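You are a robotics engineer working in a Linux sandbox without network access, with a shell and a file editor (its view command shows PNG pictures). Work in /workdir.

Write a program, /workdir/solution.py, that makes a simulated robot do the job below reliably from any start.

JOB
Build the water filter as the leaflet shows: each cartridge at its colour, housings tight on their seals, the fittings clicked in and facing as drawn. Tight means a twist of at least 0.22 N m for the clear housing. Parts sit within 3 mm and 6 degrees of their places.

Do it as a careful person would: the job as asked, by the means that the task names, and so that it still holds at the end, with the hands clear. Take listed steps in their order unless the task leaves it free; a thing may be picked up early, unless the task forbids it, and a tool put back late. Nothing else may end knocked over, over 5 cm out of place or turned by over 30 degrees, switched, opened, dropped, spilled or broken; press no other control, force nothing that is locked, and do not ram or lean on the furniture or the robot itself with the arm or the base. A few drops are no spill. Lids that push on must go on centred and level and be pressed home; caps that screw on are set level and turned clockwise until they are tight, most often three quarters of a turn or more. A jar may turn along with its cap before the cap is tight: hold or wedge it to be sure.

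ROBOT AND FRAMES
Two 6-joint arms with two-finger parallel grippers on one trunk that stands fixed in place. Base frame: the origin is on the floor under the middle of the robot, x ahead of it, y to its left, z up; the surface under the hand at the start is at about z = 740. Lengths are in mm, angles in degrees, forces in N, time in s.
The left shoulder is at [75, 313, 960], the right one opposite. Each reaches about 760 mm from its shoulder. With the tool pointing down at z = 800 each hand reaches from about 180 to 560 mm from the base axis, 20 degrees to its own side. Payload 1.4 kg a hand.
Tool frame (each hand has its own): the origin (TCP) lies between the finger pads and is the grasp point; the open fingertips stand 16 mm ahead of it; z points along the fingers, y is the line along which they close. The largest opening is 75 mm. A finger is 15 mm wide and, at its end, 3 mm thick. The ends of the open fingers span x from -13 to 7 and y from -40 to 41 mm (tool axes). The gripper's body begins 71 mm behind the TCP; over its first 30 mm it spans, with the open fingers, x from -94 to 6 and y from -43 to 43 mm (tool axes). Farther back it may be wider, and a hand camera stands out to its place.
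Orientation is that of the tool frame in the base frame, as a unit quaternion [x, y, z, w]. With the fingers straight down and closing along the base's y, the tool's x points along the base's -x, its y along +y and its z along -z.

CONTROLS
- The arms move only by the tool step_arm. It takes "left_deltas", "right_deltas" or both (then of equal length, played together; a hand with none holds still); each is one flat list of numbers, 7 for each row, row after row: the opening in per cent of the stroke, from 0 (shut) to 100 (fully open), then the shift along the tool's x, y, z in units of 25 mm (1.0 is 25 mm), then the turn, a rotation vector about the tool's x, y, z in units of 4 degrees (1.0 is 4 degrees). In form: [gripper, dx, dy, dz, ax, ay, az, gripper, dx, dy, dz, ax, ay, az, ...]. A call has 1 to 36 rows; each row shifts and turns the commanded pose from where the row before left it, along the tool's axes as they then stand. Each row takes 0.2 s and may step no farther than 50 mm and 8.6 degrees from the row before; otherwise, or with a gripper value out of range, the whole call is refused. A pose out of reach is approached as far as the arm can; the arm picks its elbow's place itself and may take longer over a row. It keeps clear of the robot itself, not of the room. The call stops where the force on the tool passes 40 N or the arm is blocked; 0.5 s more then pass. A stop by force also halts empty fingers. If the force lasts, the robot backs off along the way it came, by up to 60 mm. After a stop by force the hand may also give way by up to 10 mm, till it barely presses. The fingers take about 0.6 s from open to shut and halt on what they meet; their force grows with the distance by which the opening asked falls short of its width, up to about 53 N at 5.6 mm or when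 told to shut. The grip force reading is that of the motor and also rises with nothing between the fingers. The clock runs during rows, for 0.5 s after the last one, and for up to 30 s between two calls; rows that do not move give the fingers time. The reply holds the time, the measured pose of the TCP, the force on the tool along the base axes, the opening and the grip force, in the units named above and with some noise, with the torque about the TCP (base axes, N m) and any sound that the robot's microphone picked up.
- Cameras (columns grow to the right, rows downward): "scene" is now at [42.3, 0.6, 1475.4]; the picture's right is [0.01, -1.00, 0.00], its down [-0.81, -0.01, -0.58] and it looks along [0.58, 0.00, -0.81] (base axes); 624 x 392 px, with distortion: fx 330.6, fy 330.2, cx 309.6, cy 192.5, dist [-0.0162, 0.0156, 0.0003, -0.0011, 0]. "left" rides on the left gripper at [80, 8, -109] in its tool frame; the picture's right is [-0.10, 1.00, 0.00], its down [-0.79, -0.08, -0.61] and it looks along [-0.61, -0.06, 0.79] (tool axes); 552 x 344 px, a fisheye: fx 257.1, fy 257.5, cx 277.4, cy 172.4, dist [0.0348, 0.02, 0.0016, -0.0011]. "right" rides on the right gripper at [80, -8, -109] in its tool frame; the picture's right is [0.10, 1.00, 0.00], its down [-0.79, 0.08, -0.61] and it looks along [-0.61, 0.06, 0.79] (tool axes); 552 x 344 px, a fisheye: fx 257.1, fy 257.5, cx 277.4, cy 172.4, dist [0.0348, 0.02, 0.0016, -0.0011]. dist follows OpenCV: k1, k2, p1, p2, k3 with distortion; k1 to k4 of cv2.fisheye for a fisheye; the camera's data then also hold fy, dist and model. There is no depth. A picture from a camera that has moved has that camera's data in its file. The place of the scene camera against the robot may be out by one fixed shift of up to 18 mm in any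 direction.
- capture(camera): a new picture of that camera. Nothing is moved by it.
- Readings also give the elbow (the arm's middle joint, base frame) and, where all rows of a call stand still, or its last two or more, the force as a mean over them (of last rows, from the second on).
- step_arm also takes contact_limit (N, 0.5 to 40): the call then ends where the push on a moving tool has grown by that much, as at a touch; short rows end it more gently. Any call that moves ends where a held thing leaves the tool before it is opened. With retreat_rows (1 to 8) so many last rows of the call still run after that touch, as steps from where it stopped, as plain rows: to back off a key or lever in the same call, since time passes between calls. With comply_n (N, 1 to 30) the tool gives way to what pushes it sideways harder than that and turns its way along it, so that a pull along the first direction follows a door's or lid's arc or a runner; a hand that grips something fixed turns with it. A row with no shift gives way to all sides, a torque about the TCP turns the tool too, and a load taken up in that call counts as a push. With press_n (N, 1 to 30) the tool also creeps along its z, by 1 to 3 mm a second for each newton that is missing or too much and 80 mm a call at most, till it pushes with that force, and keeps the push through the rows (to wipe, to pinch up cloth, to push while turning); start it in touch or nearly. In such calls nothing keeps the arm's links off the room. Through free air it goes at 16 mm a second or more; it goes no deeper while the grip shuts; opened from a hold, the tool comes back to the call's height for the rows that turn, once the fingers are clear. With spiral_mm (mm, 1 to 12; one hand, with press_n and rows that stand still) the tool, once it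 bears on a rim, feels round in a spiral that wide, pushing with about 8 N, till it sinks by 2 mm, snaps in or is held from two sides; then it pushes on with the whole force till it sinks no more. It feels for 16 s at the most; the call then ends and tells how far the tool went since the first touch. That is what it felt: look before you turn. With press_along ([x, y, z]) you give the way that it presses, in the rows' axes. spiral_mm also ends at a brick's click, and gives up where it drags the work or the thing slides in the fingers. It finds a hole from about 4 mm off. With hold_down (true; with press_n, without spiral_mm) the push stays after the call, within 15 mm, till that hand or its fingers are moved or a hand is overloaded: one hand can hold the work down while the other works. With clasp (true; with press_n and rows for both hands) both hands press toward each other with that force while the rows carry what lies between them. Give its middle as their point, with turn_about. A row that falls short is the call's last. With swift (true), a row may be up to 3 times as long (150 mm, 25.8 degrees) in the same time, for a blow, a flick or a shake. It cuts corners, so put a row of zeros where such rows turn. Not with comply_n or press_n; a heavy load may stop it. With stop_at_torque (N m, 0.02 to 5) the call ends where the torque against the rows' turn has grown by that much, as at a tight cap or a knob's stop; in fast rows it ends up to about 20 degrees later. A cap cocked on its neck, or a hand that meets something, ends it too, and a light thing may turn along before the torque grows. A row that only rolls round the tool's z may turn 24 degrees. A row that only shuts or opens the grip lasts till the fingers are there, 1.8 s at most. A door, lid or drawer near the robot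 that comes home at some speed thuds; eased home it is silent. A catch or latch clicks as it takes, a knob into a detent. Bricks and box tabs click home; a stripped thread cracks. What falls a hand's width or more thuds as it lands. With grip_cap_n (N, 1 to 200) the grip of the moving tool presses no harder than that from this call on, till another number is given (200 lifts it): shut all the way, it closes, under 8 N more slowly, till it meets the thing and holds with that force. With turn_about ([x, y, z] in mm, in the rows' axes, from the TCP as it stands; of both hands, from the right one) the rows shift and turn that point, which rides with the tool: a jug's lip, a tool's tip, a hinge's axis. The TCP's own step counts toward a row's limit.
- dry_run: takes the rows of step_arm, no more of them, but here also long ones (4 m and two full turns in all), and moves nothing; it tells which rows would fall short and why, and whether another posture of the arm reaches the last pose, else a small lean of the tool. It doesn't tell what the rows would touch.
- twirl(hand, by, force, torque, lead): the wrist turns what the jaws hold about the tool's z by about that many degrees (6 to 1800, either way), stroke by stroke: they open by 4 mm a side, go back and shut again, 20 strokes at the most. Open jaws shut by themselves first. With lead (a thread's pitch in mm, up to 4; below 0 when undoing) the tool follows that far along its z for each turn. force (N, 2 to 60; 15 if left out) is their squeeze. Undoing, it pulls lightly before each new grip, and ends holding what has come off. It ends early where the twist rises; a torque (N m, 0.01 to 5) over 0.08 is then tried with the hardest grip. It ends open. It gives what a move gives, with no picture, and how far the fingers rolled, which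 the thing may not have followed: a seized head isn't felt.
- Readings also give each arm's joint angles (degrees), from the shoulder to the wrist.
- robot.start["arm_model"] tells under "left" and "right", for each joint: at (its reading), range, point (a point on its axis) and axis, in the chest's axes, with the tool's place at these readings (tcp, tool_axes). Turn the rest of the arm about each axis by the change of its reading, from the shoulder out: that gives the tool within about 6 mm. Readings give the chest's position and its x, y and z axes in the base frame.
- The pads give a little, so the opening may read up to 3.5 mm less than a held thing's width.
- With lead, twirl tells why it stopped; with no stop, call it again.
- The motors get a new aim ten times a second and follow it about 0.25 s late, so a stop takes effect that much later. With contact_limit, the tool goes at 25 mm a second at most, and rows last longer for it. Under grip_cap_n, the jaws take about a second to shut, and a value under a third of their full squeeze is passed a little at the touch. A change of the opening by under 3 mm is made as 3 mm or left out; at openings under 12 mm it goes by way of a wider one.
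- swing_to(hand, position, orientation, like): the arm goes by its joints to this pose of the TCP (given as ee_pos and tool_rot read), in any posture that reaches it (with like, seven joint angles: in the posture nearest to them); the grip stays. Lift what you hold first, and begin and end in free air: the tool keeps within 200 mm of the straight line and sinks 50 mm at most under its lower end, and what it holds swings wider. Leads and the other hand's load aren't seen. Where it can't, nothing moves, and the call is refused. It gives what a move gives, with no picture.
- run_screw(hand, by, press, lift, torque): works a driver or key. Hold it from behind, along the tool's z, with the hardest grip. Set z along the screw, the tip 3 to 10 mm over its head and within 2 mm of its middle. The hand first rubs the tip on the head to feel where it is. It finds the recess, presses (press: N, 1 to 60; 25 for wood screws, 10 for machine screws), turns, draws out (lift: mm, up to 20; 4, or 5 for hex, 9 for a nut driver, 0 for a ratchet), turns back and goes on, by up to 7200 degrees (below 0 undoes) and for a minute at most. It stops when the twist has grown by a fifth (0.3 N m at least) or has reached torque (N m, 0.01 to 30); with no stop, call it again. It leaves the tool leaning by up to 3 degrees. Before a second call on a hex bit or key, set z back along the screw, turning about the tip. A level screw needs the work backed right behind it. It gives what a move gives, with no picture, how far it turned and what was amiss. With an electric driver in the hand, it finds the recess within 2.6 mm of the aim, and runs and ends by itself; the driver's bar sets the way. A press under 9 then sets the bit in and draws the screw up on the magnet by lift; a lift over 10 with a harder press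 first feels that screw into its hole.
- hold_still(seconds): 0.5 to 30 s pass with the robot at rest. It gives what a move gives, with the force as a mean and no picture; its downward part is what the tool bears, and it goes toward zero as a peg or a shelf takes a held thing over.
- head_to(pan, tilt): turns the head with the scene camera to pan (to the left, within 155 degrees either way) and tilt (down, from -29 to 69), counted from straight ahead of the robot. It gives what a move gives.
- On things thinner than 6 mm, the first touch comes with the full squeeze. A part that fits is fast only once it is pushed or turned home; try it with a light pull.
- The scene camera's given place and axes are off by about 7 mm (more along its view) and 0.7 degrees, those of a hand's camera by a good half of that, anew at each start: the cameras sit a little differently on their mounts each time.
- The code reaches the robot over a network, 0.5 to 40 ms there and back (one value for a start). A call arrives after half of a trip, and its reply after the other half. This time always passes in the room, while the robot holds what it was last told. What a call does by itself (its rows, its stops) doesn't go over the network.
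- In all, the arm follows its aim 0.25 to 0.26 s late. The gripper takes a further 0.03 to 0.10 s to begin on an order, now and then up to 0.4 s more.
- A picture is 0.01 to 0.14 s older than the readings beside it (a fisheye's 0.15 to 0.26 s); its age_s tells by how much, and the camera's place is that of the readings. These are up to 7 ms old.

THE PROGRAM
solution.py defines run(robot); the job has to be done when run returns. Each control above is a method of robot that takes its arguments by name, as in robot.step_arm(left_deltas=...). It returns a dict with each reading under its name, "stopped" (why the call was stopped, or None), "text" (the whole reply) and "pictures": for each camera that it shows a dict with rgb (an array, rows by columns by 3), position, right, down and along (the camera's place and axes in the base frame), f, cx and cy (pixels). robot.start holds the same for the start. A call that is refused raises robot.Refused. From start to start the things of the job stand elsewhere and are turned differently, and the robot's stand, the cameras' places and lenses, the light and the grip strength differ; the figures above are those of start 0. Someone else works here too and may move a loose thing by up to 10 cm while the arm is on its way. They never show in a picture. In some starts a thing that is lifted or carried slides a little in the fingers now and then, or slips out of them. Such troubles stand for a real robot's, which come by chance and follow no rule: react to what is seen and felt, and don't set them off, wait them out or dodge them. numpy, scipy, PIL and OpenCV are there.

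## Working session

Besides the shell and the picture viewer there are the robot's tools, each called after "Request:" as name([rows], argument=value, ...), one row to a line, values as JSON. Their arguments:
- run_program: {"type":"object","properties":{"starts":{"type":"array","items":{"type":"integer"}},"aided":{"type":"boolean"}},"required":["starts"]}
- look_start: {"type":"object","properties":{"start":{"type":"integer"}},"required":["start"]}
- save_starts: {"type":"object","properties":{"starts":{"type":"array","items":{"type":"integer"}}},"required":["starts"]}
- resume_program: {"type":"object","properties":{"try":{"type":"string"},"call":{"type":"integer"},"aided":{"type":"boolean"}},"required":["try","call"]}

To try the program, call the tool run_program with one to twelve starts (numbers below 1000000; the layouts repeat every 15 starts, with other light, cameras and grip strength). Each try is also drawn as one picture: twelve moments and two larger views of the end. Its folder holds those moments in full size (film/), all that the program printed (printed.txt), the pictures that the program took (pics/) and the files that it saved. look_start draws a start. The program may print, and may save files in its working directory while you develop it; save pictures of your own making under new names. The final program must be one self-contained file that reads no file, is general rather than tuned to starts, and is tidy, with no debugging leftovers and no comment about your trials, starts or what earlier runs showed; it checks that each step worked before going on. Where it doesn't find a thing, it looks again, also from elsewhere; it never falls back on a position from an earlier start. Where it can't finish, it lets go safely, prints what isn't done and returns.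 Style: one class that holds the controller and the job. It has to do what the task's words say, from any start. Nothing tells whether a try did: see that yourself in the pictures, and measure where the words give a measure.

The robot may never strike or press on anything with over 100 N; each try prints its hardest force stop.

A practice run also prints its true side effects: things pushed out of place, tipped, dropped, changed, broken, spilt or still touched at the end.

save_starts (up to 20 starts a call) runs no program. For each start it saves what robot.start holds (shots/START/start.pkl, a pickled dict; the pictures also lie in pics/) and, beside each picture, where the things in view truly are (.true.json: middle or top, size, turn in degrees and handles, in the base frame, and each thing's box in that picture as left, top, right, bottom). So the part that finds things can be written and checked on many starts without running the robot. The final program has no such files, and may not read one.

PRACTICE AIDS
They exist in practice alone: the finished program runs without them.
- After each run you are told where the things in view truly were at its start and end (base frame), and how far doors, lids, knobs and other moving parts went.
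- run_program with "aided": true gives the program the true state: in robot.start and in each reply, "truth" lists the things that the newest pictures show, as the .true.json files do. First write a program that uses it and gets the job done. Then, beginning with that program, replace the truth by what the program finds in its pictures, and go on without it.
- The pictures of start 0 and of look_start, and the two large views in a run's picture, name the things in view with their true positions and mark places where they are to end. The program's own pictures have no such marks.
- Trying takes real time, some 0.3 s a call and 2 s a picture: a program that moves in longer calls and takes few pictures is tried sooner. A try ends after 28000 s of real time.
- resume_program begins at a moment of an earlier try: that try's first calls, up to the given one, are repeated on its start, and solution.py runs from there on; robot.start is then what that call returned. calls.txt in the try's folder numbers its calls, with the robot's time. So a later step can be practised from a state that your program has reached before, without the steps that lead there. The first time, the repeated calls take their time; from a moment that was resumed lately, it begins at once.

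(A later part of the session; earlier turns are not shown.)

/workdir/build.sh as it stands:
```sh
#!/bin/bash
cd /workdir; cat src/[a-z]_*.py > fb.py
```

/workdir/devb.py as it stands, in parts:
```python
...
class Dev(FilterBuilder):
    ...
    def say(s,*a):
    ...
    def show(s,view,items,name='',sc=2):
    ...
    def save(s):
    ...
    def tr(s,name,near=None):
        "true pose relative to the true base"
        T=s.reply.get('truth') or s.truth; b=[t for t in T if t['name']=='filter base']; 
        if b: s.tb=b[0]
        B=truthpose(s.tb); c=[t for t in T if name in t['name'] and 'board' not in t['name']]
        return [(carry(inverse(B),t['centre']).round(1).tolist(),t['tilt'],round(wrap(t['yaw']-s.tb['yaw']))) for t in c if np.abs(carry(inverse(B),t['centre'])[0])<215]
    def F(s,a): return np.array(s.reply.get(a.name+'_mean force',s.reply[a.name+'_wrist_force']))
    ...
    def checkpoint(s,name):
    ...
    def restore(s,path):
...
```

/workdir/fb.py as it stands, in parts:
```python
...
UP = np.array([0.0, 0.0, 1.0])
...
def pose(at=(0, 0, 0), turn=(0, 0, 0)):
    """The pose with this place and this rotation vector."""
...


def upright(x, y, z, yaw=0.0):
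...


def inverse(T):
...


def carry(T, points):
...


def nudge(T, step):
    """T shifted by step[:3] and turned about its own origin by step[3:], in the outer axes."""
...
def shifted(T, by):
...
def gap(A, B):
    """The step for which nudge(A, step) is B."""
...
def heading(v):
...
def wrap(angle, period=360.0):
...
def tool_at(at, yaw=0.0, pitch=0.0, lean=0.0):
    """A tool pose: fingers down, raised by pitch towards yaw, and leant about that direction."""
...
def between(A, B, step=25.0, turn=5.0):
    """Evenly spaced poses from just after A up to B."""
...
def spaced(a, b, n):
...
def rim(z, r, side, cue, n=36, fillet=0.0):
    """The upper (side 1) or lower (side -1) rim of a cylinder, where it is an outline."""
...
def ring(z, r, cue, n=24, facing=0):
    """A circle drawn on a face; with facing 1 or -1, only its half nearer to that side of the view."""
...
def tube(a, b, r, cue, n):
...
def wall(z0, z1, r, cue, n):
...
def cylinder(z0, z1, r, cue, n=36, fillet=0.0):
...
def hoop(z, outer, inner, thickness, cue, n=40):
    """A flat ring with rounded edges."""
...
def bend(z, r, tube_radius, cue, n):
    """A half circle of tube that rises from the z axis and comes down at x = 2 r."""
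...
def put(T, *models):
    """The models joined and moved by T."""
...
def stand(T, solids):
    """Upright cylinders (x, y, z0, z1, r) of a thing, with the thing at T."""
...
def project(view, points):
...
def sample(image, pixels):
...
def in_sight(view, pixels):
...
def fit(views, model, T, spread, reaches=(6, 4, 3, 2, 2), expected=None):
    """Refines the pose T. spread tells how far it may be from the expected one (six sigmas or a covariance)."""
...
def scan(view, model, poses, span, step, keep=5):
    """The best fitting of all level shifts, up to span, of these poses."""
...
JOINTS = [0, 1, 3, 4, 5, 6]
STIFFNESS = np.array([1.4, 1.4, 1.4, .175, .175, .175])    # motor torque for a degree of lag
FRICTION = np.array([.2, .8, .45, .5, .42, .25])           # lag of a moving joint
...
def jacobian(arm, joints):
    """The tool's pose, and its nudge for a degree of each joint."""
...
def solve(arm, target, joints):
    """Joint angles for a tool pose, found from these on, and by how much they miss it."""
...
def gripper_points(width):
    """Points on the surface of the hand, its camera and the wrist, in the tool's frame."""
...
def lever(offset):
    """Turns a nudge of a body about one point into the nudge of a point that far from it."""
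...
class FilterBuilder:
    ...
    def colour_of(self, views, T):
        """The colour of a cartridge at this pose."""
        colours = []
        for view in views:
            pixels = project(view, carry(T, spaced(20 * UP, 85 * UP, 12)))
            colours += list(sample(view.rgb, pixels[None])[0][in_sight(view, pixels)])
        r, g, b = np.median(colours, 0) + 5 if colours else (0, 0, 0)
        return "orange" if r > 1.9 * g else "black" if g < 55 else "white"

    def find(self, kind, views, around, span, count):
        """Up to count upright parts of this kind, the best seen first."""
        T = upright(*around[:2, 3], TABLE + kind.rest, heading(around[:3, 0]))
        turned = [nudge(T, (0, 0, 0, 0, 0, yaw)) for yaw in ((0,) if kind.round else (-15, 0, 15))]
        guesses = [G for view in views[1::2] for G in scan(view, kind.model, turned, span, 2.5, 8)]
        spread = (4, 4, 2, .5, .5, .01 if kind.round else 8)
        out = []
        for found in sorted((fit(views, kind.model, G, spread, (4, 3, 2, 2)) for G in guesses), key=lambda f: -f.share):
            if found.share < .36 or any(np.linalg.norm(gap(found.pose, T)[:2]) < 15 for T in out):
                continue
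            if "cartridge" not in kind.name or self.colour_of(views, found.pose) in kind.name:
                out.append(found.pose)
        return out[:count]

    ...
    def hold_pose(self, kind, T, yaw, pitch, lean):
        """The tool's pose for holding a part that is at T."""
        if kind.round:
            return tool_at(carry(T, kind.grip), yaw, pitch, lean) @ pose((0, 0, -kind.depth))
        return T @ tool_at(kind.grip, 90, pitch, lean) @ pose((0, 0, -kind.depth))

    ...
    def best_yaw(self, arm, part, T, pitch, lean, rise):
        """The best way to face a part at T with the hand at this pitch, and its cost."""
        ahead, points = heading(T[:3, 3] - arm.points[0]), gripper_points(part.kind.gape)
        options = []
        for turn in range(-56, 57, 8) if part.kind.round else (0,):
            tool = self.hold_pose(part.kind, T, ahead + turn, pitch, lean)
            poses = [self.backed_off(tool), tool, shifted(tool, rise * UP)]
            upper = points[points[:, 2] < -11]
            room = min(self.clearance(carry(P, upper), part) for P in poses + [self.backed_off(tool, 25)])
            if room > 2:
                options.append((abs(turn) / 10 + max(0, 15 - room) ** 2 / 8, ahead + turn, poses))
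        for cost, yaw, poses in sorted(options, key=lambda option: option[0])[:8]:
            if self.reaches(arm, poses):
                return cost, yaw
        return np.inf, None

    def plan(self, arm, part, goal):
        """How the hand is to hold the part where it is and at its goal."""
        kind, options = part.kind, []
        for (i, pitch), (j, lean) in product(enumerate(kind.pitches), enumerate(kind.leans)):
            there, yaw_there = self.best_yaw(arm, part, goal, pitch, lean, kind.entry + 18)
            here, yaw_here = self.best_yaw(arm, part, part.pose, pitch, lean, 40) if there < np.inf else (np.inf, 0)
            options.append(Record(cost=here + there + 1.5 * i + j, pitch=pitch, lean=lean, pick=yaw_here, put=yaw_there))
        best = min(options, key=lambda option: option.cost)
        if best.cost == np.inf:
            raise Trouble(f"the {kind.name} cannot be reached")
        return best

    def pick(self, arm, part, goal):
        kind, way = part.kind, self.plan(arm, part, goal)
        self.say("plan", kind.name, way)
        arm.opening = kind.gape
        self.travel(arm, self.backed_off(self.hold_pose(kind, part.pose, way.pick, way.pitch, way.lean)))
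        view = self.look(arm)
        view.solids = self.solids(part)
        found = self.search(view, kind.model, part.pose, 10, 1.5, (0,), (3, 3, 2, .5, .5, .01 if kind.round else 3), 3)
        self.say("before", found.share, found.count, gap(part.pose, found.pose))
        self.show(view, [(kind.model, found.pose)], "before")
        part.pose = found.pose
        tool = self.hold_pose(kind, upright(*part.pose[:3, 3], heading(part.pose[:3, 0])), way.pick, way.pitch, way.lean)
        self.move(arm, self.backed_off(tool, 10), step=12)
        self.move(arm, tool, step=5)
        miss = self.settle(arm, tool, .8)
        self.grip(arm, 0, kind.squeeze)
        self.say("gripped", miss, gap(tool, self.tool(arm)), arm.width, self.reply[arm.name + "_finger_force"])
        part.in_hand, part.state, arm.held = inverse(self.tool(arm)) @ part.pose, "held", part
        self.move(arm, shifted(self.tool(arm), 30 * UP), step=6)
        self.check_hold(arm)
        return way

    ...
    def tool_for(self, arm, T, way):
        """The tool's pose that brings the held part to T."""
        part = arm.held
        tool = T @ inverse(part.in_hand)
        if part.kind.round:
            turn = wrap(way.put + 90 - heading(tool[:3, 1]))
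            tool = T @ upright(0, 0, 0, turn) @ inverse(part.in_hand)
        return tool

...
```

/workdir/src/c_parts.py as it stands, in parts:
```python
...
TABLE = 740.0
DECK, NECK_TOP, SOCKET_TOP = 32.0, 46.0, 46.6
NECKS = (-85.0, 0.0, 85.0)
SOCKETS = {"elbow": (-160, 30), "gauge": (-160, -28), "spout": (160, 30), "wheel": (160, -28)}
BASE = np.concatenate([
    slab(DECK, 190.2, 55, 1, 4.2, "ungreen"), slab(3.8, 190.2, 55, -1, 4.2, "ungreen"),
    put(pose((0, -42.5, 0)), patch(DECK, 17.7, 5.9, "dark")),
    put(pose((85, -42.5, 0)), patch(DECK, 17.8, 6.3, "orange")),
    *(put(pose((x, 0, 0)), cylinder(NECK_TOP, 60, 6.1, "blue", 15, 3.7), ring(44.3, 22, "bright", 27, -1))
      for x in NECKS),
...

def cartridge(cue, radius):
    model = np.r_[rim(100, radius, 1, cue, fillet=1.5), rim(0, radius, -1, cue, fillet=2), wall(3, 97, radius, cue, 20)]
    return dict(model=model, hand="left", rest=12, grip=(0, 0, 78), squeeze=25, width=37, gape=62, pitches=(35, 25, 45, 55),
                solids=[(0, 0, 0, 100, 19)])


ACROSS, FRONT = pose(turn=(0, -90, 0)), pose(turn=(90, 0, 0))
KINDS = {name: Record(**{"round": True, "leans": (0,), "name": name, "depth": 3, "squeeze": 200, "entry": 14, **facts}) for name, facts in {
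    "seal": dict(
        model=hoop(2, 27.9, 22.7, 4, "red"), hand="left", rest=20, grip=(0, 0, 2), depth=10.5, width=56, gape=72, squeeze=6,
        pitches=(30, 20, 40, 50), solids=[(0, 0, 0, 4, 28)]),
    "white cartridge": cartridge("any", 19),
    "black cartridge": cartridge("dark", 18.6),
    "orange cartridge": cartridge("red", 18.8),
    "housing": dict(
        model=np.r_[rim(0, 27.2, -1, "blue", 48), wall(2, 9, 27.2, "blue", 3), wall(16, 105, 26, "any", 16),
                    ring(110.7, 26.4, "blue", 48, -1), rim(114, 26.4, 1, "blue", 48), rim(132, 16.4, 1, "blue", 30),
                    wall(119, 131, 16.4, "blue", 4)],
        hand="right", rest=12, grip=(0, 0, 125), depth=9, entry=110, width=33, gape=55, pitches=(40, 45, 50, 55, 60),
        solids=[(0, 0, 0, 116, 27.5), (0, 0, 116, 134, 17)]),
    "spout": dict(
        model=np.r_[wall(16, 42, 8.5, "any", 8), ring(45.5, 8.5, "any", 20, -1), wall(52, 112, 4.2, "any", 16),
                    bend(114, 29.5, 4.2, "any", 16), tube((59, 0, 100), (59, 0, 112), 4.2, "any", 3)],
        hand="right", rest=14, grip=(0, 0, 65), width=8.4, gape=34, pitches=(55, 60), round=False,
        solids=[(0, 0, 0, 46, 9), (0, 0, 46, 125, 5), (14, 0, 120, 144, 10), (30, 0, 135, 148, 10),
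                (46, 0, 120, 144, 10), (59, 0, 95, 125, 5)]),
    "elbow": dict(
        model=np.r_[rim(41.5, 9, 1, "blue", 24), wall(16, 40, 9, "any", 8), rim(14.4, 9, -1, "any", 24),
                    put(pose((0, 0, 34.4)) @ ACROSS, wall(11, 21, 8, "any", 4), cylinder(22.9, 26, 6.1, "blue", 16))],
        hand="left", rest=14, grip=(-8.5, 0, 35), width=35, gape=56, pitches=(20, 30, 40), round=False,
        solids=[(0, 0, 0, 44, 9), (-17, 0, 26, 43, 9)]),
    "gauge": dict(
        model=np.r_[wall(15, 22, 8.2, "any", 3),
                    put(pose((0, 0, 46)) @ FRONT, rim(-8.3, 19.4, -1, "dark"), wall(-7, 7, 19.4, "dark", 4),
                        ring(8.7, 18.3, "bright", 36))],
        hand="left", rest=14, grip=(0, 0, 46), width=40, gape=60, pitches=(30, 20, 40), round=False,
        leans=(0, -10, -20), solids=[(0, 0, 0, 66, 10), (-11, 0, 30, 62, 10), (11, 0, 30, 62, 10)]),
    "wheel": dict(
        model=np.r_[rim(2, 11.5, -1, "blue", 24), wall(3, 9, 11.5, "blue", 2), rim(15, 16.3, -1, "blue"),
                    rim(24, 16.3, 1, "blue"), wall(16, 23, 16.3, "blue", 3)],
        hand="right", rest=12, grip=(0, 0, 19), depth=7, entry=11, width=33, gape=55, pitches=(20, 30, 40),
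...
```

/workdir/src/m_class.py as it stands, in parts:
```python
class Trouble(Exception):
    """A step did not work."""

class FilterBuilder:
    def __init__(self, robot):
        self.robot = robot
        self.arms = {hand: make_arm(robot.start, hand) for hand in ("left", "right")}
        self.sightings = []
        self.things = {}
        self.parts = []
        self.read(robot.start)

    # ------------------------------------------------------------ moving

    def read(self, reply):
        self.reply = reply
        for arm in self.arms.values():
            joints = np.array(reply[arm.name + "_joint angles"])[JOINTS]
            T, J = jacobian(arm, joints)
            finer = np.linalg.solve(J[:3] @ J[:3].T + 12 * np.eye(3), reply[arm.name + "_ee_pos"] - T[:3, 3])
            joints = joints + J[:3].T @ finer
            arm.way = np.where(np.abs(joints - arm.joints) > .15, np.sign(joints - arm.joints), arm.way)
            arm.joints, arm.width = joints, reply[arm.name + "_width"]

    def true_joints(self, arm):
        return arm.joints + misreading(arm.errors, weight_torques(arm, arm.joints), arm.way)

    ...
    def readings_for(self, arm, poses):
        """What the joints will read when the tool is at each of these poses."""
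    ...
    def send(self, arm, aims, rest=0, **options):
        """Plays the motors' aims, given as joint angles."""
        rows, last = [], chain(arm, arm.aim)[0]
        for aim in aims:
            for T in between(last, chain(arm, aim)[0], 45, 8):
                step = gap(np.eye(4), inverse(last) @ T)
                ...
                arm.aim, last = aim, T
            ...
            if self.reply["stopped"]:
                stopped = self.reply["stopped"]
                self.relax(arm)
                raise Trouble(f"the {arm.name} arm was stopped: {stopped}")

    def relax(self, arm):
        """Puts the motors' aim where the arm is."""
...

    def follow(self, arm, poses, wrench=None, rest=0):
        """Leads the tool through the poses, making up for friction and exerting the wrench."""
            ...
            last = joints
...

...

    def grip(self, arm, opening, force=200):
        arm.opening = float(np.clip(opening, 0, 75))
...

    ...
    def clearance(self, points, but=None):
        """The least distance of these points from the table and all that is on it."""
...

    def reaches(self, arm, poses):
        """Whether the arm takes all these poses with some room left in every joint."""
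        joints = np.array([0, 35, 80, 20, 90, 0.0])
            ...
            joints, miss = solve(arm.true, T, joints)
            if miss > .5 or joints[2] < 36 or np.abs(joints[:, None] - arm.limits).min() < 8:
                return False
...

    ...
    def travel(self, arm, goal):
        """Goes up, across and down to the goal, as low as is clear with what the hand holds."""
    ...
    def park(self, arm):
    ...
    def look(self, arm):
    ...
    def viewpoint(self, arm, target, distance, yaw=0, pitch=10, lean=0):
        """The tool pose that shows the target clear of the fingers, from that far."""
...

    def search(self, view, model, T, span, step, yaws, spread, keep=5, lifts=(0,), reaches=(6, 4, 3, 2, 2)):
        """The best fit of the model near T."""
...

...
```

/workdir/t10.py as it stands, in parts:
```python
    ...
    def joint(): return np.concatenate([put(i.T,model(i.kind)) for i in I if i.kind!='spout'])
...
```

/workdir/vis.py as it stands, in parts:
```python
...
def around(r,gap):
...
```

```bash
cd /workdir && python3 - <<'EOF'
s=open('src/c_parts.py').read()
a=s.index('def cartridge(')
s=s[:a]+'''def cartridge(cue, radius):
    model = np.r_[rim(100, radius, 1, cue, fillet=1.5), rim(0, radius, -1, cue, fillet=2), wall(3, 97, radius, cue, 20)]
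    return dict(model=model, hand="left", rest=12, grip=(0, 0, 78), squeeze=25, width=37, gape=62, entry=14, hop=4,
                pitches=(40, 45, 35, 50, 55), solids=[(0, 0, 0, 100, 19)])


# For each kind of part: its outline, the hand that takes it and its height at rest over the table;
# the point to grip, how far the pads' middle stays short of it, the width there, the opening
# beforehand and the force; the hand's pitches and leans in the order of preference; the height
# over its seat at which it begins to go on, and the step for feeling about there; its bulk.
ACROSS, FRONT = pose(turn=(0, -90, 0)), pose(turn=(90, 0, 0))
USUAL = dict(round=True, clicks=False, leans=(0,), droop=0, depth=3, squeeze=200, entry=12.6, hop=2)
KINDS = {name: Record(**{**USUAL, "name": name, **facts}) for name, facts in {
    "seal": dict(
        model=hoop(2, 27.9, 22.7, 4, "red"), hand="left", rest=20, grip=(0, 0, 2), depth=10.5, width=56, gape=72,
        squeeze=6, pitches=(30, 20, 40, 50), entry=14, solids=[(0, 0, 0, 4, 28)]),
    "white cartridge": cartridge("any", 19),
    "black cartridge": cartridge("dark", 18.6),
    "orange cartridge": cartridge("red", 18.8),
    "housing": dict(
        model=np.r_[rim(0, 27.2, -1, "blue", 48), wall(2, 9, 27.2, "blue", 3), wall(16, 105, 26, "any", 16),
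                    ring(110.7, 26.4, "blue", 48, -1), rim(114, 26.4, 1, "blue", 48), rim(132, 16.4, 1, "blue", 30),
                    wall(119, 131, 16.4, "blue", 4)],
        hand="right", rest=12, grip=(0, 0, 126), depth=9, width=33, gape=56, pitches=(45, 40, 50, 55, 60),
        entry=104, hop=5, solids=[(0, 0, 0, 116, 27.5), (0, 0, 116, 134, 17)]),
    "spout": dict(
        model=np.r_[rim(14, 9.25, -1, "any", 20), wall(16, 42, 9.25, "any", 8), ring(45.4, 9.25, "any", 20, -1),
                    wall(52, 110, 3.9, "any", 16), bend(114.7, 28.6, 3.9, "any", 18),
                    tube((57.2, 0, 104), (57.2, 0, 114), 3.9, "any", 3), put(pose((57.2, 0, 0)), rim(103.7, 3.9, -1, "any", 10))],
        hand="right", rest=14, grip=(0, 0, 35), width=18.5, gape=42, pitches=(57, 60), round=False, clicks=True, droop=3,
        solids=[(0, 0, 0, 50, 9.5), (0, 0, 50, 125, 4), (12, 0, 122, 144, 9), (29, 0, 135, 148, 10),
                (46, 0, 122, 144, 9), (57, 0, 103, 125, 5)]),
    "elbow": dict(
        model=np.r_[rim(41.5, 9, 1, "blue", 24), wall(16, 40, 9, "any", 8), rim(14.4, 9, -1, "any", 24),
                    put(pose((0, 0, 34.4)) @ ACROSS, wall(11, 21, 8, "any", 4), cylinder(22.9, 26, 6.1, "blue", 16))],
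        hand="left", rest=14, grip=(-8.5, 0, 35), width=34, gape=50, pitches=(20, 30, 40), round=False, clicks=True,
        solids=[(0, 0, 0, 44, 9), (-17, 0, 26, 43, 9)]),
    "gauge": dict(
        model=np.r_[wall(15, 22, 8.2, "any", 3),
                    put(pose((0, 0, 46)) @ FRONT, rim(-8.3, 19.4, -1, "dark"), wall(-7, 7, 19.4, "dark", 4),
                        ring(8.7, 18.3, "bright", 36))],
        hand="left", rest=14, grip=(0, 0, 46), width=39, gape=56, pitches=(30, 20, 40), round=False, clicks=True,
        solids=[(0, 0, 0, 66, 10), (-11, 0, 30, 62, 10), (11, 0, 30, 62, 10)]),
    "wheel": dict(
        model=np.r_[rim(3, 11.3, -1, "blue", 24), wall(4, 10, 11.3, "blue", 2), rim(16, 16.3, -1, "blue"),
                    rim(25, 16.3, 1, "blue"), wall(17, 24, 16.3, "blue", 3)],
        hand="right", rest=12, grip=(0, 0, 19), depth=7, width=33, gape=54, pitches=(20, 30, 40), clicks=True, entry=11,
        solids=[(0, 0, 0, 25, 17)]),
}.items()}

TIGHT_HEIGHT, TIGHT_TORQUE = 36.0, .35
STEPS = [  # the leaflet's steps: what goes where on the base
    *(("seal", (x, 0, DECK)) for x in NECKS[::-1]),
    *((colour + " cartridge", (x, 0, NECK_TOP)) for colour, x in zip(("orange", "black", "white"), NECKS[::-1])),
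    *(("housing", (x, 0, 42)) for x in NECKS),
    *((name, (*SOCKETS[name], z)) for name, z in (("spout", 34), ("elbow", 34), ("wheel", 46), ("gauge", 34)))]
HOPS = [(0, 0), (1, 0), (-1, 0), (0, 1), (0, -1), (2, 0), (-2, 0), (1, 1), (-1, -1), (1, -1), (-1, 1), (3, 0), (-3, 0),
        (2, 1), (-2, -1), (2, -1), (-2, 1), (0, 2), (0, -2)]


'''
open('src/c_parts.py','w').write(s)

s=open('src/m_class.py').read()
a=s.index('    def read('); b=s.index('    def true_joints')
s=s[:a]+'''    def read(self, reply):
        self.reply = reply
        self.heard += reply.get("heard") or ""
        for arm in self.arms.values():
            joints = np.array(reply[arm.name + "_joint angles"])[JOINTS]
            T, J = jacobian(arm, joints)
            finer = np.linalg.solve(J[:3] @ J[:3].T + 12 * np.eye(3), reply[arm.name + "_ee_pos"] - T[:3, 3])
            joints = joints + J[:3].T @ finer
            arm.way = np.where(np.abs(joints - arm.joints) > .15, np.sign(joints - arm.joints), arm.way)
            arm.joints, arm.width = joints, reply[arm.name + "_width"]

'''+s[b:]
s=s.replace('''        self.parts = []
        self.read(''','''        self.parts = []
        self.heard = ""
        self.read(''')
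s=s.replace('''                stopped = self.reply["stopped"]
                self.relax(arm)
                raise Trouble(f"the {arm.name} arm was stopped: {stopped}")
''','''                why = self.reply["stopped"]
                self.relax(arm)
                raise Stopped(why)
''')
s=s.replace('''class FilterBuilder:''','''class Stopped(Trouble):
    """The robot ended a move early."""


class FilterBuilder:''')
a=s.index('    def follow('); b=s.index('    def grip(')
s=s[:a]+'''    def follow(self, arm, poses, push=0, rest=0, **options):
        """Leads the tool through the poses, making up for friction and pushing down with that force."""
        aims, last, way = [], arm.joints, np.zeros(6)
        for joints in self.readings_for(arm, poses):
            way = np.clip(way + (joints - last) / .15, -1, 1)
            torques = -push * np.degrees(jacobian(arm, joints)[1][2]) / 1000
            aims.append(joints + FRICTION * way + torques / STIFFNESS)
            last = joints
        self.send(arm, aims, rest, **options)

    def move(self, arm, *poses, step=30, turn=6, **options):
        path = [self.tool(arm)]
        for T in poses:
            path += between(path[-1], T, step, turn)
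        self.follow(arm, path[1:], **options)

    def settle(self, arm, T, within=.6, height=1.5, about=(0, 0, 0), tries=6):
        """Creeps up on the pose until the tool's point about is there, at last with the wrist alone."""
        for attempt in range(tries + 1):
            now, J = jacobian(arm.true, self.true_joints(arm))
            error = np.r_[carry(T, about) - carry(now, about), gap(now, T)[3:]]
            miss = np.linalg.norm(error[:2])
            if attempt == tries or (miss < within and abs(error[2]) < height and np.abs(error[3:]).max() < 1.2):
                return miss
            J = lever(carry(now, about) - now[:3, 3]) @ J
            weights = np.array([1, 1, within / height, .5, .5, .5])
            for free in ([3, 4, 5], [0, 3, 4, 5], [0, 2, 3, 4, 5], [0, 1, 2, 3, 4, 5]):
                step = np.zeros(6)
                step[free] = np.linalg.lstsq((J * weights[:, None])[:, free], error * weights, rcond=None)[0]
                if np.linalg.norm((error - J @ step) * weights) < .8 * within:
                    break
            way, lag = np.sign(step), arm.aim - arm.joints
            onward = np.maximum(lag * way, .7 * FRICTION) * way
            self.send(arm, [np.where(np.abs(step) > .03, arm.joints + step + onward, arm.joints + .5 * lag)], rest=1)

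'''+s[b:]
s=s.replace('''    def reaches(self, arm, poses):
        """Whether the arm takes all these poses with some room left in every joint."""''','''    def reaches(self, arm, poses, bent=36):
        """Whether the arm takes all these poses with its elbow so far bent and room left in every joint."""''').replace("joints[2] < 36","joints[2] < bent")
s=s.replace('''    def search(self''','''    def inspect(self, arm, target, turn=0):
        """A picture of the target from as steeply above as the arm safely gets."""
        yaw, points = heading(target - arm.points[0]) + turn, gripper_points(75)
        for distance, pitch in sorted(product(range(220, 400, 30), range(0, 60, 10)), key=lambda c: c[0] + 4 * c[1]):
            T = self.viewpoint(arm, target, distance, yaw, pitch)
            if T[2, 3] > TABLE + 190 and self.clearance(carry(T, points)) > 25 and self.reaches(arm, [T], 45):
                self.travel(arm, T)
                return self.look(arm)
        raise Trouble(f"the {arm.name} hand cannot look at {target.round()}")

    def search(self''')
open('src/m_class.py','w').write(s)
EOF
cat > src/n_job.py <<'EOF'

    def colour_of(self, views, T):
        """The colour of a cartridge at this pose."""
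        colours = []
        for view in views:
            pixels = project(view, carry(T, spaced(20 * UP, 85 * UP, 12)))
            colours += list(sample(view.rgb, pixels[None])[0][in_sight(view, pixels)])
        r, g, b = np.median(colours, 0) + 5 if colours else (0, 0, 0)
        return "orange" if r > 1.9 * g else "black" if g < 55 else "white"

    def find(self, kind, views, around, span, count):
        """Up to count upright parts of this kind, the best seen first."""
        T = upright(*around[:2, 3], TABLE + kind.rest, heading(around[:3, 0]))
        turned = [nudge(T, (0, 0, 0, 0, 0, yaw)) @ pose(turn=(0, kind.droop, 0)) for yaw in ((0,) if kind.round else (-15, 0, 15))]
        guesses = [G for view in views[1::2] for G in scan(view, kind.model, turned, span, 2.5, 8)]
        spread = (4, 4, 2, .5, .5, .01 if kind.round else 8)
        out = []
        for found in sorted((fit(views, kind.model, G, spread, (4, 3, 2, 2)) for G in guesses), key=lambda f: -f.share):
            if found.share < .36 or any(np.linalg.norm(gap(found.pose, T)[:2]) < 15 for T in out):
                continue
            if "cartridge" not in kind.name or self.colour_of(views, found.pose) in kind.name:
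                out.append(found.pose)
        return out[:count]

    def take_stock(self, views):
        for kind in KINDS.values():
            count = sum(name == kind.name for name, _ in STEPS)
            for T in self.find(kind, views[kind.hand], self.things[kind.hand], 170, count):
                self.parts.append(Record(kind=kind, pose=T, state="loose", in_hand=None))

    def locate(self, part, views):
        """Refines a standing part's pose from these pictures, the newest last."""
        kind = part.kind
        spread = (3, 3, 1.5, .5, .5, .01 if kind.round else 4)
        views[-1].solids = self.solids(part)
        guess = self.search(views[-1], kind.model, part.pose, 9, 1.5, (0,), spread, 3).pose
        found = fit(views, kind.model, guess, spread, (3, 2, 2), part.pose)
        share = fit(views[-1:], kind.model, found.pose, spread, (2, 2)).share
        self.say("locate", kind.name, share, gap(part.pose, found.pose))
        self.show(views[-1], [(kind.model, found.pose)], "locate")
        if share < .36:
            raise Trouble(f"the {kind.name} is not where it was")
        part.pose = found.pose

    def check_base(self, arm, view):
        view.solids = self.solids() + (stand(arm.held.pose, arm.held.kind.solids) if arm.held else [])
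        found = fit([view], BASE, self.things["base"], (2, 2, 1, .15, .15, .4), (5, 4, 3, 2, 2))
        self.say("base", found.share, found.count, gap(self.things["base"], found.pose))
        return found.pose if found.count > 60 and found.share > .3 else self.things["base"]

    # ------------------------------------------------------------ handling

    def hold_pose(self, kind, T, yaw, pitch):
        """The tool's pose for holding a part that is at T."""
        if kind.round:
            return tool_at(carry(T, kind.grip), yaw, pitch) @ pose((0, 0, -kind.depth))
        return T @ tool_at(kind.grip, 90, pitch) @ pose((0, 0, -kind.depth))

    def backed_off(self, tool, by=50):
        return shifted(tool @ pose((0, 0, -by)), .2 * by * UP)

    def room_for(self, part, tools):
        """How far the open hand stays from other things, its fingertips aside."""
        points = gripper_points(part.kind.gape)
        return min(self.clearance(carry(tool, points[points[:, 2] < -11]), part) for tool in tools)

    def best_yaw(self, arm, part, T, pitch, rise):
        """The best way to face a part at T with the hand at this pitch, and its cost."""
        ahead, options = heading(T[:3, 3] - arm.points[0]), []
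        for turn in range(-56, 57, 8) if part.kind.round else (0,):
            tool = self.hold_pose(part.kind, T, ahead + turn, pitch)
            poses = [self.backed_off(tool), self.backed_off(tool, 25), tool, shifted(tool, rise * UP)]
            room = self.room_for(part, poses)
            if room > 2:
                options.append((abs(turn) / 10 + max(0, 15 - room) ** 2 / 8, ahead + turn, poses))
        for bent, extra in ((58, 0), (50, 3), (38, 8)):
            for cost, yaw, poses in sorted(options, key=lambda option: option[0])[:5]:
                if self.reaches(arm, poses, bent):
                    return cost + extra, yaw
        return np.inf, None

    def plan(self, arm, part, goal):
        """How the hand is to hold the part where it is and at its goal."""
        kind, options = part.kind, []
        for i, pitch in enumerate(kind.pitches):
            there, yaw_there = self.best_yaw(arm, part, goal, pitch, kind.entry + 18)
            here, yaw_here = self.best_yaw(arm, part, part.pose, pitch, 40) if there < np.inf else (np.inf, 0)
            options.append(Record(cost=here + there + i, pitch=pitch, pick=yaw_here, put=yaw_there))
        best = min(options, key=lambda option: option.cost)
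        if best.cost == np.inf:
            raise Trouble(f"the {kind.name} cannot be reached")
        return best

    def pick(self, arm, part, goal):
        """Takes the part and lifts it. Returns the planned way of holding it."""
        kind = part.kind
        arm.opening = kind.gape
        views = [self.inspect(arm, carry(part.pose, (0, 0, kind.solids[0][3] / 2)))]
        self.locate(part, views)
        way = self.plan(arm, part, goal)
        self.say("plan", kind.name, way)
        self.travel(arm, self.backed_off(self.hold_pose(kind, part.pose, way.pick, way.pitch)))
        self.locate(part, views + [self.look(arm)])
        T = part.pose @ pose((0, 0, 7)) @ pose(turn=(0, -kind.droop, 0)) @ pose((0, 0, -7))
        T = upright(*T[:3, 3], heading(T[:3, 0]))
        tool = self.hold_pose(kind, T, way.pick, way.pitch)
        self.move(arm, self.backed_off(tool, 10), step=12)
        self.move(arm, tool, step=5)
        miss = self.settle(arm, tool, .7)
        self.grip(arm, 0, kind.squeeze)
        self.say("gripped", miss, gap(tool, self.tool(arm)), arm.width, self.reply[arm.name + "_finger_force"])
        part.in_hand, part.state, arm.held = inverse(self.tool(arm)) @ T, "held", part
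        part.in_hand[1, 3] -= carry(part.in_hand, kind.grip)[1]
        self.send(arm, [arm.joints])
        self.move(arm, shifted(self.tool(arm), 32 * UP), step=4)
        self.check_hold(arm, self.look(arm))
        return way

    def check_hold(self, arm, view):
        """Makes sure that the hand has its part, and sees how it sits there."""
        part, kind, tool = arm.held, arm.held.kind, self.tool(arm)
        part.pose = tool @ part.in_hand
        if kind.name == "seal" and 20 < arm.width < 50:
            return
        if abs(arm.width - kind.width) > 5:
            raise Trouble(f"the {kind.name} is not in the hand")
        found = fit([view], kind.model, part.pose, (2, 2, 2, 2, 2, .01 if kind.round else .7), (8, 6, 4, 3, 2, 2))
        self.say("in hand", found.share, found.count, gap(part.pose, found.pose), arm.width)
        self.show(view, [(kind.model, found.pose)], "held")
        part.pose, part.seen = found.pose, inverse(tool) @ found.pose

    def tool_for(self, arm, T, way):
        """The tool's pose that brings the held part to T."""
        part = arm.held
        in_hand = getattr(part, "seen", part.in_hand)
        tool = T @ inverse(in_hand)
        if part.kind.round:
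            tool = T @ upright(0, 0, 0, wrap(way.put + 90 - heading(tool[:3, 1]))) @ inverse(in_hand)
        return tool

    def height(self, arm, seat):
        """How high the held part is over the seat."""
        return (self.tool(arm) @ arm.held.seen)[2, 3] - seat[2, 3]

    def bring(self, arm, place, way):
        """Carries the held part to just over its place. Returns its seat as seen from there."""
        kind, seat = arm.held.kind, self.things["base"] @ place
        self.travel(arm, self.tool_for(arm, shifted(seat, (kind.entry + (26 if kind.name == "seal" else 14)) * UP), way))
        if kind.name == "seal":
            self.move(arm, self.tool_for(arm, shifted(seat, 21 * UP), way), step=4, rest=3)
        view = self.look(arm)
        self.check_hold(arm, view)
        base = self.check_base(arm, view)
        self.show(view, [(BASE, base), (kind.model, arm.held.pose)], "hover")
        return base @ place

    def lower(self, arm, seat, way):
        """Lets the held part down on its seat, feeling about for the way in where it lands on a rim."""
        kind = arm.held.kind
        axes = upright(0, 0, 0, heading(self.tool(arm)[:3, 2]))
        for hop in HOPS:
            over = shifted(seat, carry(axes, (*np.multiply(hop, kind.hop), kind.entry + 5)))
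            tool = self.tool_for(arm, over, way)
            if hop != HOPS[0]:
                self.move(arm, shifted(self.tool(arm), 6 * UP), step=3)
            self.move(arm, tool, step=4)
            miss = self.settle(arm, tool, .25 * kind.hop, 3, arm.held.seen[:3, 3])
            self.say("over", hop, miss, self.height(arm, seat) - kind.entry, self.tr(kind.name))
            self.move(arm, shifted(tool, -6 * UP), step=1.5)
            self.move(arm, shifted(tool, -12 * UP), step=1.5, push=2, rest=1)
            self.say("down", self.height(arm, seat) - kind.entry, self.F(arm), self.tr(kind.name))
            if self.height(arm, seat) < kind.entry - 3.5:
                break
        else:
            raise Trouble(f"the {kind.name} does not go on")
        if kind.entry > 30:
            self.move(arm, self.tool_for(arm, shifted(seat, 14 * UP), way), step=6)
            self.settle(arm, self.tool_for(arm, shifted(seat, 14 * UP), way), 1, 4, arm.held.seen[:3, 3], 3)
            tool = self.tool_for(arm, seat, way)
        else:
            tool = shifted(self.tool(arm), -self.height(arm, seat) * UP)
        self.move(arm, shifted(tool, -UP), step=2, push=3, rest=1)
        self.say("seated", self.height(arm, seat), self.F(arm), self.tr(kind.name))

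    def click_home(self, arm):
        """Pushes the held fitting down harder and harder until it is heard to click."""
        tool = self.tool(arm)
        for force in range(8, 35, 4):
            if "snap" in self.heard:
                break
            self.follow(arm, [tool], push=force, rest=2)
            self.say("push", force, gap(tool, self.tool(arm)), self.F(arm), self.tr(arm.held.kind.name), self.heard)
        self.send(arm, [arm.joints], rest=1)
        if "snap" not in self.heard:
            self.say(f"the {arm.held.kind.name} does not click")

    def let_go(self, arm, T):
        part = arm.held
        self.grip(arm, part.kind.gape)
        part.pose, part.state, arm.held = T, "set", None
        self.move(arm, self.backed_off(self.tool(arm)), step=12)

    def strokes_for(self, part):
        """The hand, pitch and range of yaw that give the longest stroke about a housing's axis."""
        options = []
        for arm, pitch in product(self.arms.values(), (30, 37, 44, 51)):
            ahead, run = heading(part.pose[:3, 3] - arm.points[0]), []
            for yaw in ahead + np.arange(-50, 51, 10):
                tool = self.hold_pose(part.kind, part.pose, yaw, pitch)
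                free = self.reaches(arm, [tool], 55) and self.room_for(part, [tool, self.backed_off(tool, 30)]) > 9
                run = run + [yaw] if free else []
                if len(run) > 3:
                    options.append((len(run) - pitch / 20 + (arm.name == "right"), arm, pitch, run[-1], run[0]))
        if not options:
            raise Trouble("no hand can turn the housing")
        return max(options, key=lambda option: option[0])[1:]

    def screw_tight(self, part):
        """Turns the housing clockwise by its knob, stroke by stroke, until it is tight twice running."""
        arm, pitch, first, last = self.strokes_for(part)
        self.say("strokes", arm.name, pitch, first, last)
        self.clear_way(arm)
        arm.opening = part.kind.gape
        views = [self.inspect(arm, carry(part.pose, 90 * UP))]
        self.locate(part, views)

        def at(yaw, lift=0):
            return shifted(self.hold_pose(part.kind, part.pose, yaw, pitch), lift * UP)

        def yaw_now():
            return first + wrap(heading(self.tool(arm)[:3, 1]) - 90 - first)

        self.travel(arm, self.backed_off(at(first), 30))
        top, turned, tight = part.pose[2, 3], 0, 0
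        for _ in range(24):
            self.move(arm, at(first), step=5)
            miss = self.settle(arm, at(first), 1.2, 1.5, tries=4)
            self.grip(arm, 0)
            self.say("regrip", miss, gap(at(first), self.tool(arm)), arm.width, self.tr("housing"))
            if abs(arm.width - part.kind.width) > 4:
                raise Trouble("the housing's knob is not in the hand")
            for attempt in range(3):
                begin = yaw_now()
                try:
                    self.follow(arm, [at(yaw) for yaw in np.arange(begin - 4, min(last, begin - 13), -4)], push=3, rest=1,
                                stop_at_torque=TIGHT_TORQUE)
                    tight = 0
                except Stopped:
                    tight = tight + 1 if tight == 0 or begin - yaw_now() < 8 else 1
                turned += begin - yaw_now()
                self.say("stroke", begin - yaw_now(), turned, tight, self.tr("housing"), self.heard)
                if tight != 1 or yaw_now() < last + 10:
                    break
            part.pose[2, 3] = top - 6 * min(turned / 760, 1)
            self.send(arm, [arm.joints])
            self.grip(arm, part.kind.gape)
            if tight > 1:
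                self.move(arm, self.backed_off(self.tool(arm)), step=12)
                return arm
            self.follow(arm, [at(yaw, 6) for yaw in np.linspace(yaw_now(), first, 15)])
        raise Trouble("the housing does not get tight")

    def clear_way(self, arm):
        """Takes the other hand aside."""
        for other in self.arms.values():
            if other is not arm and self.tool(other)[1, 3] * other.side < 400:
                self.park(other)

    def install(self, name, place):
        kind = KINDS[name]
        arm = self.arms[kind.hand]
        self.clear_way(arm)
        part = min((p for p in self.parts if p.kind is kind and p.state == "loose"), key=lambda p: abs(p.pose[1, 3]))
        way = self.pick(arm, part, self.things["base"] @ place)
        seat = self.bring(arm, place, way)
        self.heard = ""
        if name == "seal":
            self.settle(arm, self.tool_for(arm, shifted(seat, 18 * UP), way), .6, 2.5, part.seen[:3, 3])
            self.move(arm, self.tool_for(arm, shifted(seat, 3 * UP), way), step=2, rest=2)
        else:
            self.lower(arm, seat, way)
        if kind.clicks:
            self.click_home(arm)
        self.let_go(arm, seat)
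        if name == "housing":
            arm = self.screw_tight(part)
        self.show(self.look(arm), [(kind.model, part.pose)], "after")
        self.say("DONE", name, self.tr(name), self.heard)
EOF
./build.sh
python3 - <<'EOF'
s=open('/workdir/devb.py').read()
s=s.replace('''        T=s.reply.get('truth') or s.truth; b=''','''        name={'orange cartridge':'mineral','black cartridge':'carbon','white cartridge':'sediment'}.get(name,name)
        T=s.reply.get('truth') or s.truth
        if not T: return ''
        b=''')
open('/workdir/devb.py','w').write(s)
EOF
cat > solution.py <<'EOF'
import sys; sys.path.insert(0,'/workdir')
from devb import *
def run(robot):
    d=Dev(robot); d.restore('/workdir/runs/017_start7/ck_cartridges.pkl'); d.robot.n=307
    try:
        p=[p for p in d.parts if p.kind.name=='spout'][0]; p.pose=d.things['right']@pose((-60,-60,14),(0,3,0))
        for i,(name,at) in enumerate(STEPS):
            if i<6: continue
            d.install(name,pose(at)); d.checkpoint(f'{i}')
    except Exception: d.say(traceback.format_exc())
    finally: d.save()
EOF
```

```text
(no output)
```

Request:
resume_program(try="017_start7", call=307, aided=true)

```text
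start 7: the program ran to its end; ended at 414 s after 46 calls; force stops 0; side effects: wf housing0 is still touched; picture: runs/028_start7/film.png
truly, at the start (base frame, mm): filter base middle [513.0, 5.0, 770.0], turned -84.0 degrees; red seal middle [355.0, 423.0, 762.0], turned -87.0 degrees; sediment cartridge middle [543.0, 349.0, 802.0], turned -87.0 degrees; red seal middle [360.0, 340.0, 762.0], turned -87.0 degrees; carbon cartridge middle [548.0, 265.0, 802.0], turned -87.0 degrees; red seal middle [364.0, 256.0, 762.0], turned -87.0 degrees; mineral cartridge middle [539.0, 433.0, 802.0], turned -87.0 degrees; clear housing middle [535.0, -257.0, 819.0], turned -92.0 degrees; clear housing middle [532.0, -341.0, 819.0], turned -92.0 degrees; clear housing middle [529.0, -425.0, 819.0], turned -92.0 degrees; inlet elbow middle [448.0, 403.0, 776.0], turned -87.0 degrees; pressure gauge middle [454.0, 294.0, 787.0], turned -87.0 degrees; swan-neck spout middle [413.0, -306.0, 827.0], turned -92.0 degrees; tap wheel middle [409.0, -407.0, 764.0], turned -92.0 degrees; housing board middle [472.0, -339.0, 754.0], turned -92.0 degrees; cartridge board middle [451.0, 344.0, 754.0], turned -87.0 degrees
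truly, at the end (base frame, mm): filter base middle [511.0, 5.0, 770.0], turned -84.0 degrees; red seal middle [502.0, 89.0, 774.0], turned -134.0 degrees; sediment cartridge middle [502.0, 89.0, 836.0], turned -122.0 degrees; red seal middle [511.0, 4.0, 774.0], turned -128.0 degrees; carbon cartridge middle [511.0, 4.0, 836.0], turned -116.0 degrees; red seal middle [520.0, -80.0, 774.0], turned -117.0 degrees; mineral cartridge middle [520.0, -80.0, 836.0], turned -142.0 degrees; clear housing middle [503.0, 89.0, 849.0], turned -38.0 degrees; clear housing middle [532.0, -341.0, 819.0], turned -92.0 degrees; clear housing middle [529.0, -425.0, 819.0], turned -92.0 degrees; pressure gauge middle [454.0, 294.0, 787.0], turned -87.0 degrees; swan-neck spout middle [413.0, -306.0, 827.0], turned -92.0 degrees; tap wheel middle [409.0, -407.0, 764.0], turned -92.0 degrees; filter leaflet middle [776.0, 7.0, 873.0], turned -96.0 degrees; housing board middle [472.0, -339.0, 754.0], turned -92.0 degrees; cartridge board middle [452.0, 344.0, 754.0], turned -87.0 degrees
```

```bash
cd /workdir && cat runs/028_start7/out.txt | sed 's/np.float64//g' | cut -c1-200
```

```text
[357] locate housing 0.64 [-0.05 -0.19 -0.55  0.02  0.37  0.  ]
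[357] plan housing namespace(cost=4.6, pitch=55, pick=(-11.816664700000372), put=(40.785035320952645))
[362] locate housing 0.55 [-0.32 -0.08  0.98 -0.24  0.48  0.  ]
[368] gripped 0.55 [ 2.13  0.51  1.94 -0.54  0.01 -0.51] 32.7 53.5
[372] in hand 0.47 84 [ 0.11 -2.75  0.03 -0.97  1.5   0.  ] 32.7
[378] in hand 0.5 84 [ 2.45 -1.55 -0.03 -1.79  0.04  0.  ] 32.7
[378] base 0.0 0 [0. 0. 0. 0. 0. 0.]
[383] over (0, 0) 0.23 3.9 [([-83.4, 0.7, 218.0], 1, 45)]
[385] down -22.84 [0.7 0.5 0.4] [([-74.7, -12.3, 192.0], 3, 45)]
[394] seated -0.56 [0.9 5.4 3.2] [([-85.5, -0.1, 111.0], 1, 46)]
[396] strokes left 30 23.82 -76.18
[407] locate housing 0.59 [-1.98 -1.57 -1.37  0.28  0.15 -0.  ]
[414] regrip 1.06 [-1.    1.03 -1.09  0.13  0.29  0.23] 51.1 [([-84.4, 0.8, 109.0], 0, 46)]
[414] Traceback (most recent call last):
  File "solution.py", line 9, in run
    d.install(name,pose(at)); d.checkpoint(f'{i}')
    ~~~~~~~~~^^^^^^^^^^^^^^^
  File "/workdir/fb.py", line 1152, in install
    arm = self.screw_tight(part)
  File "/workdir/fb.py", line 1107, in screw_tight
    raise Trouble("the housing's knob is not in the hand")
fb.Trouble: the housing's knob is not in the hand
```

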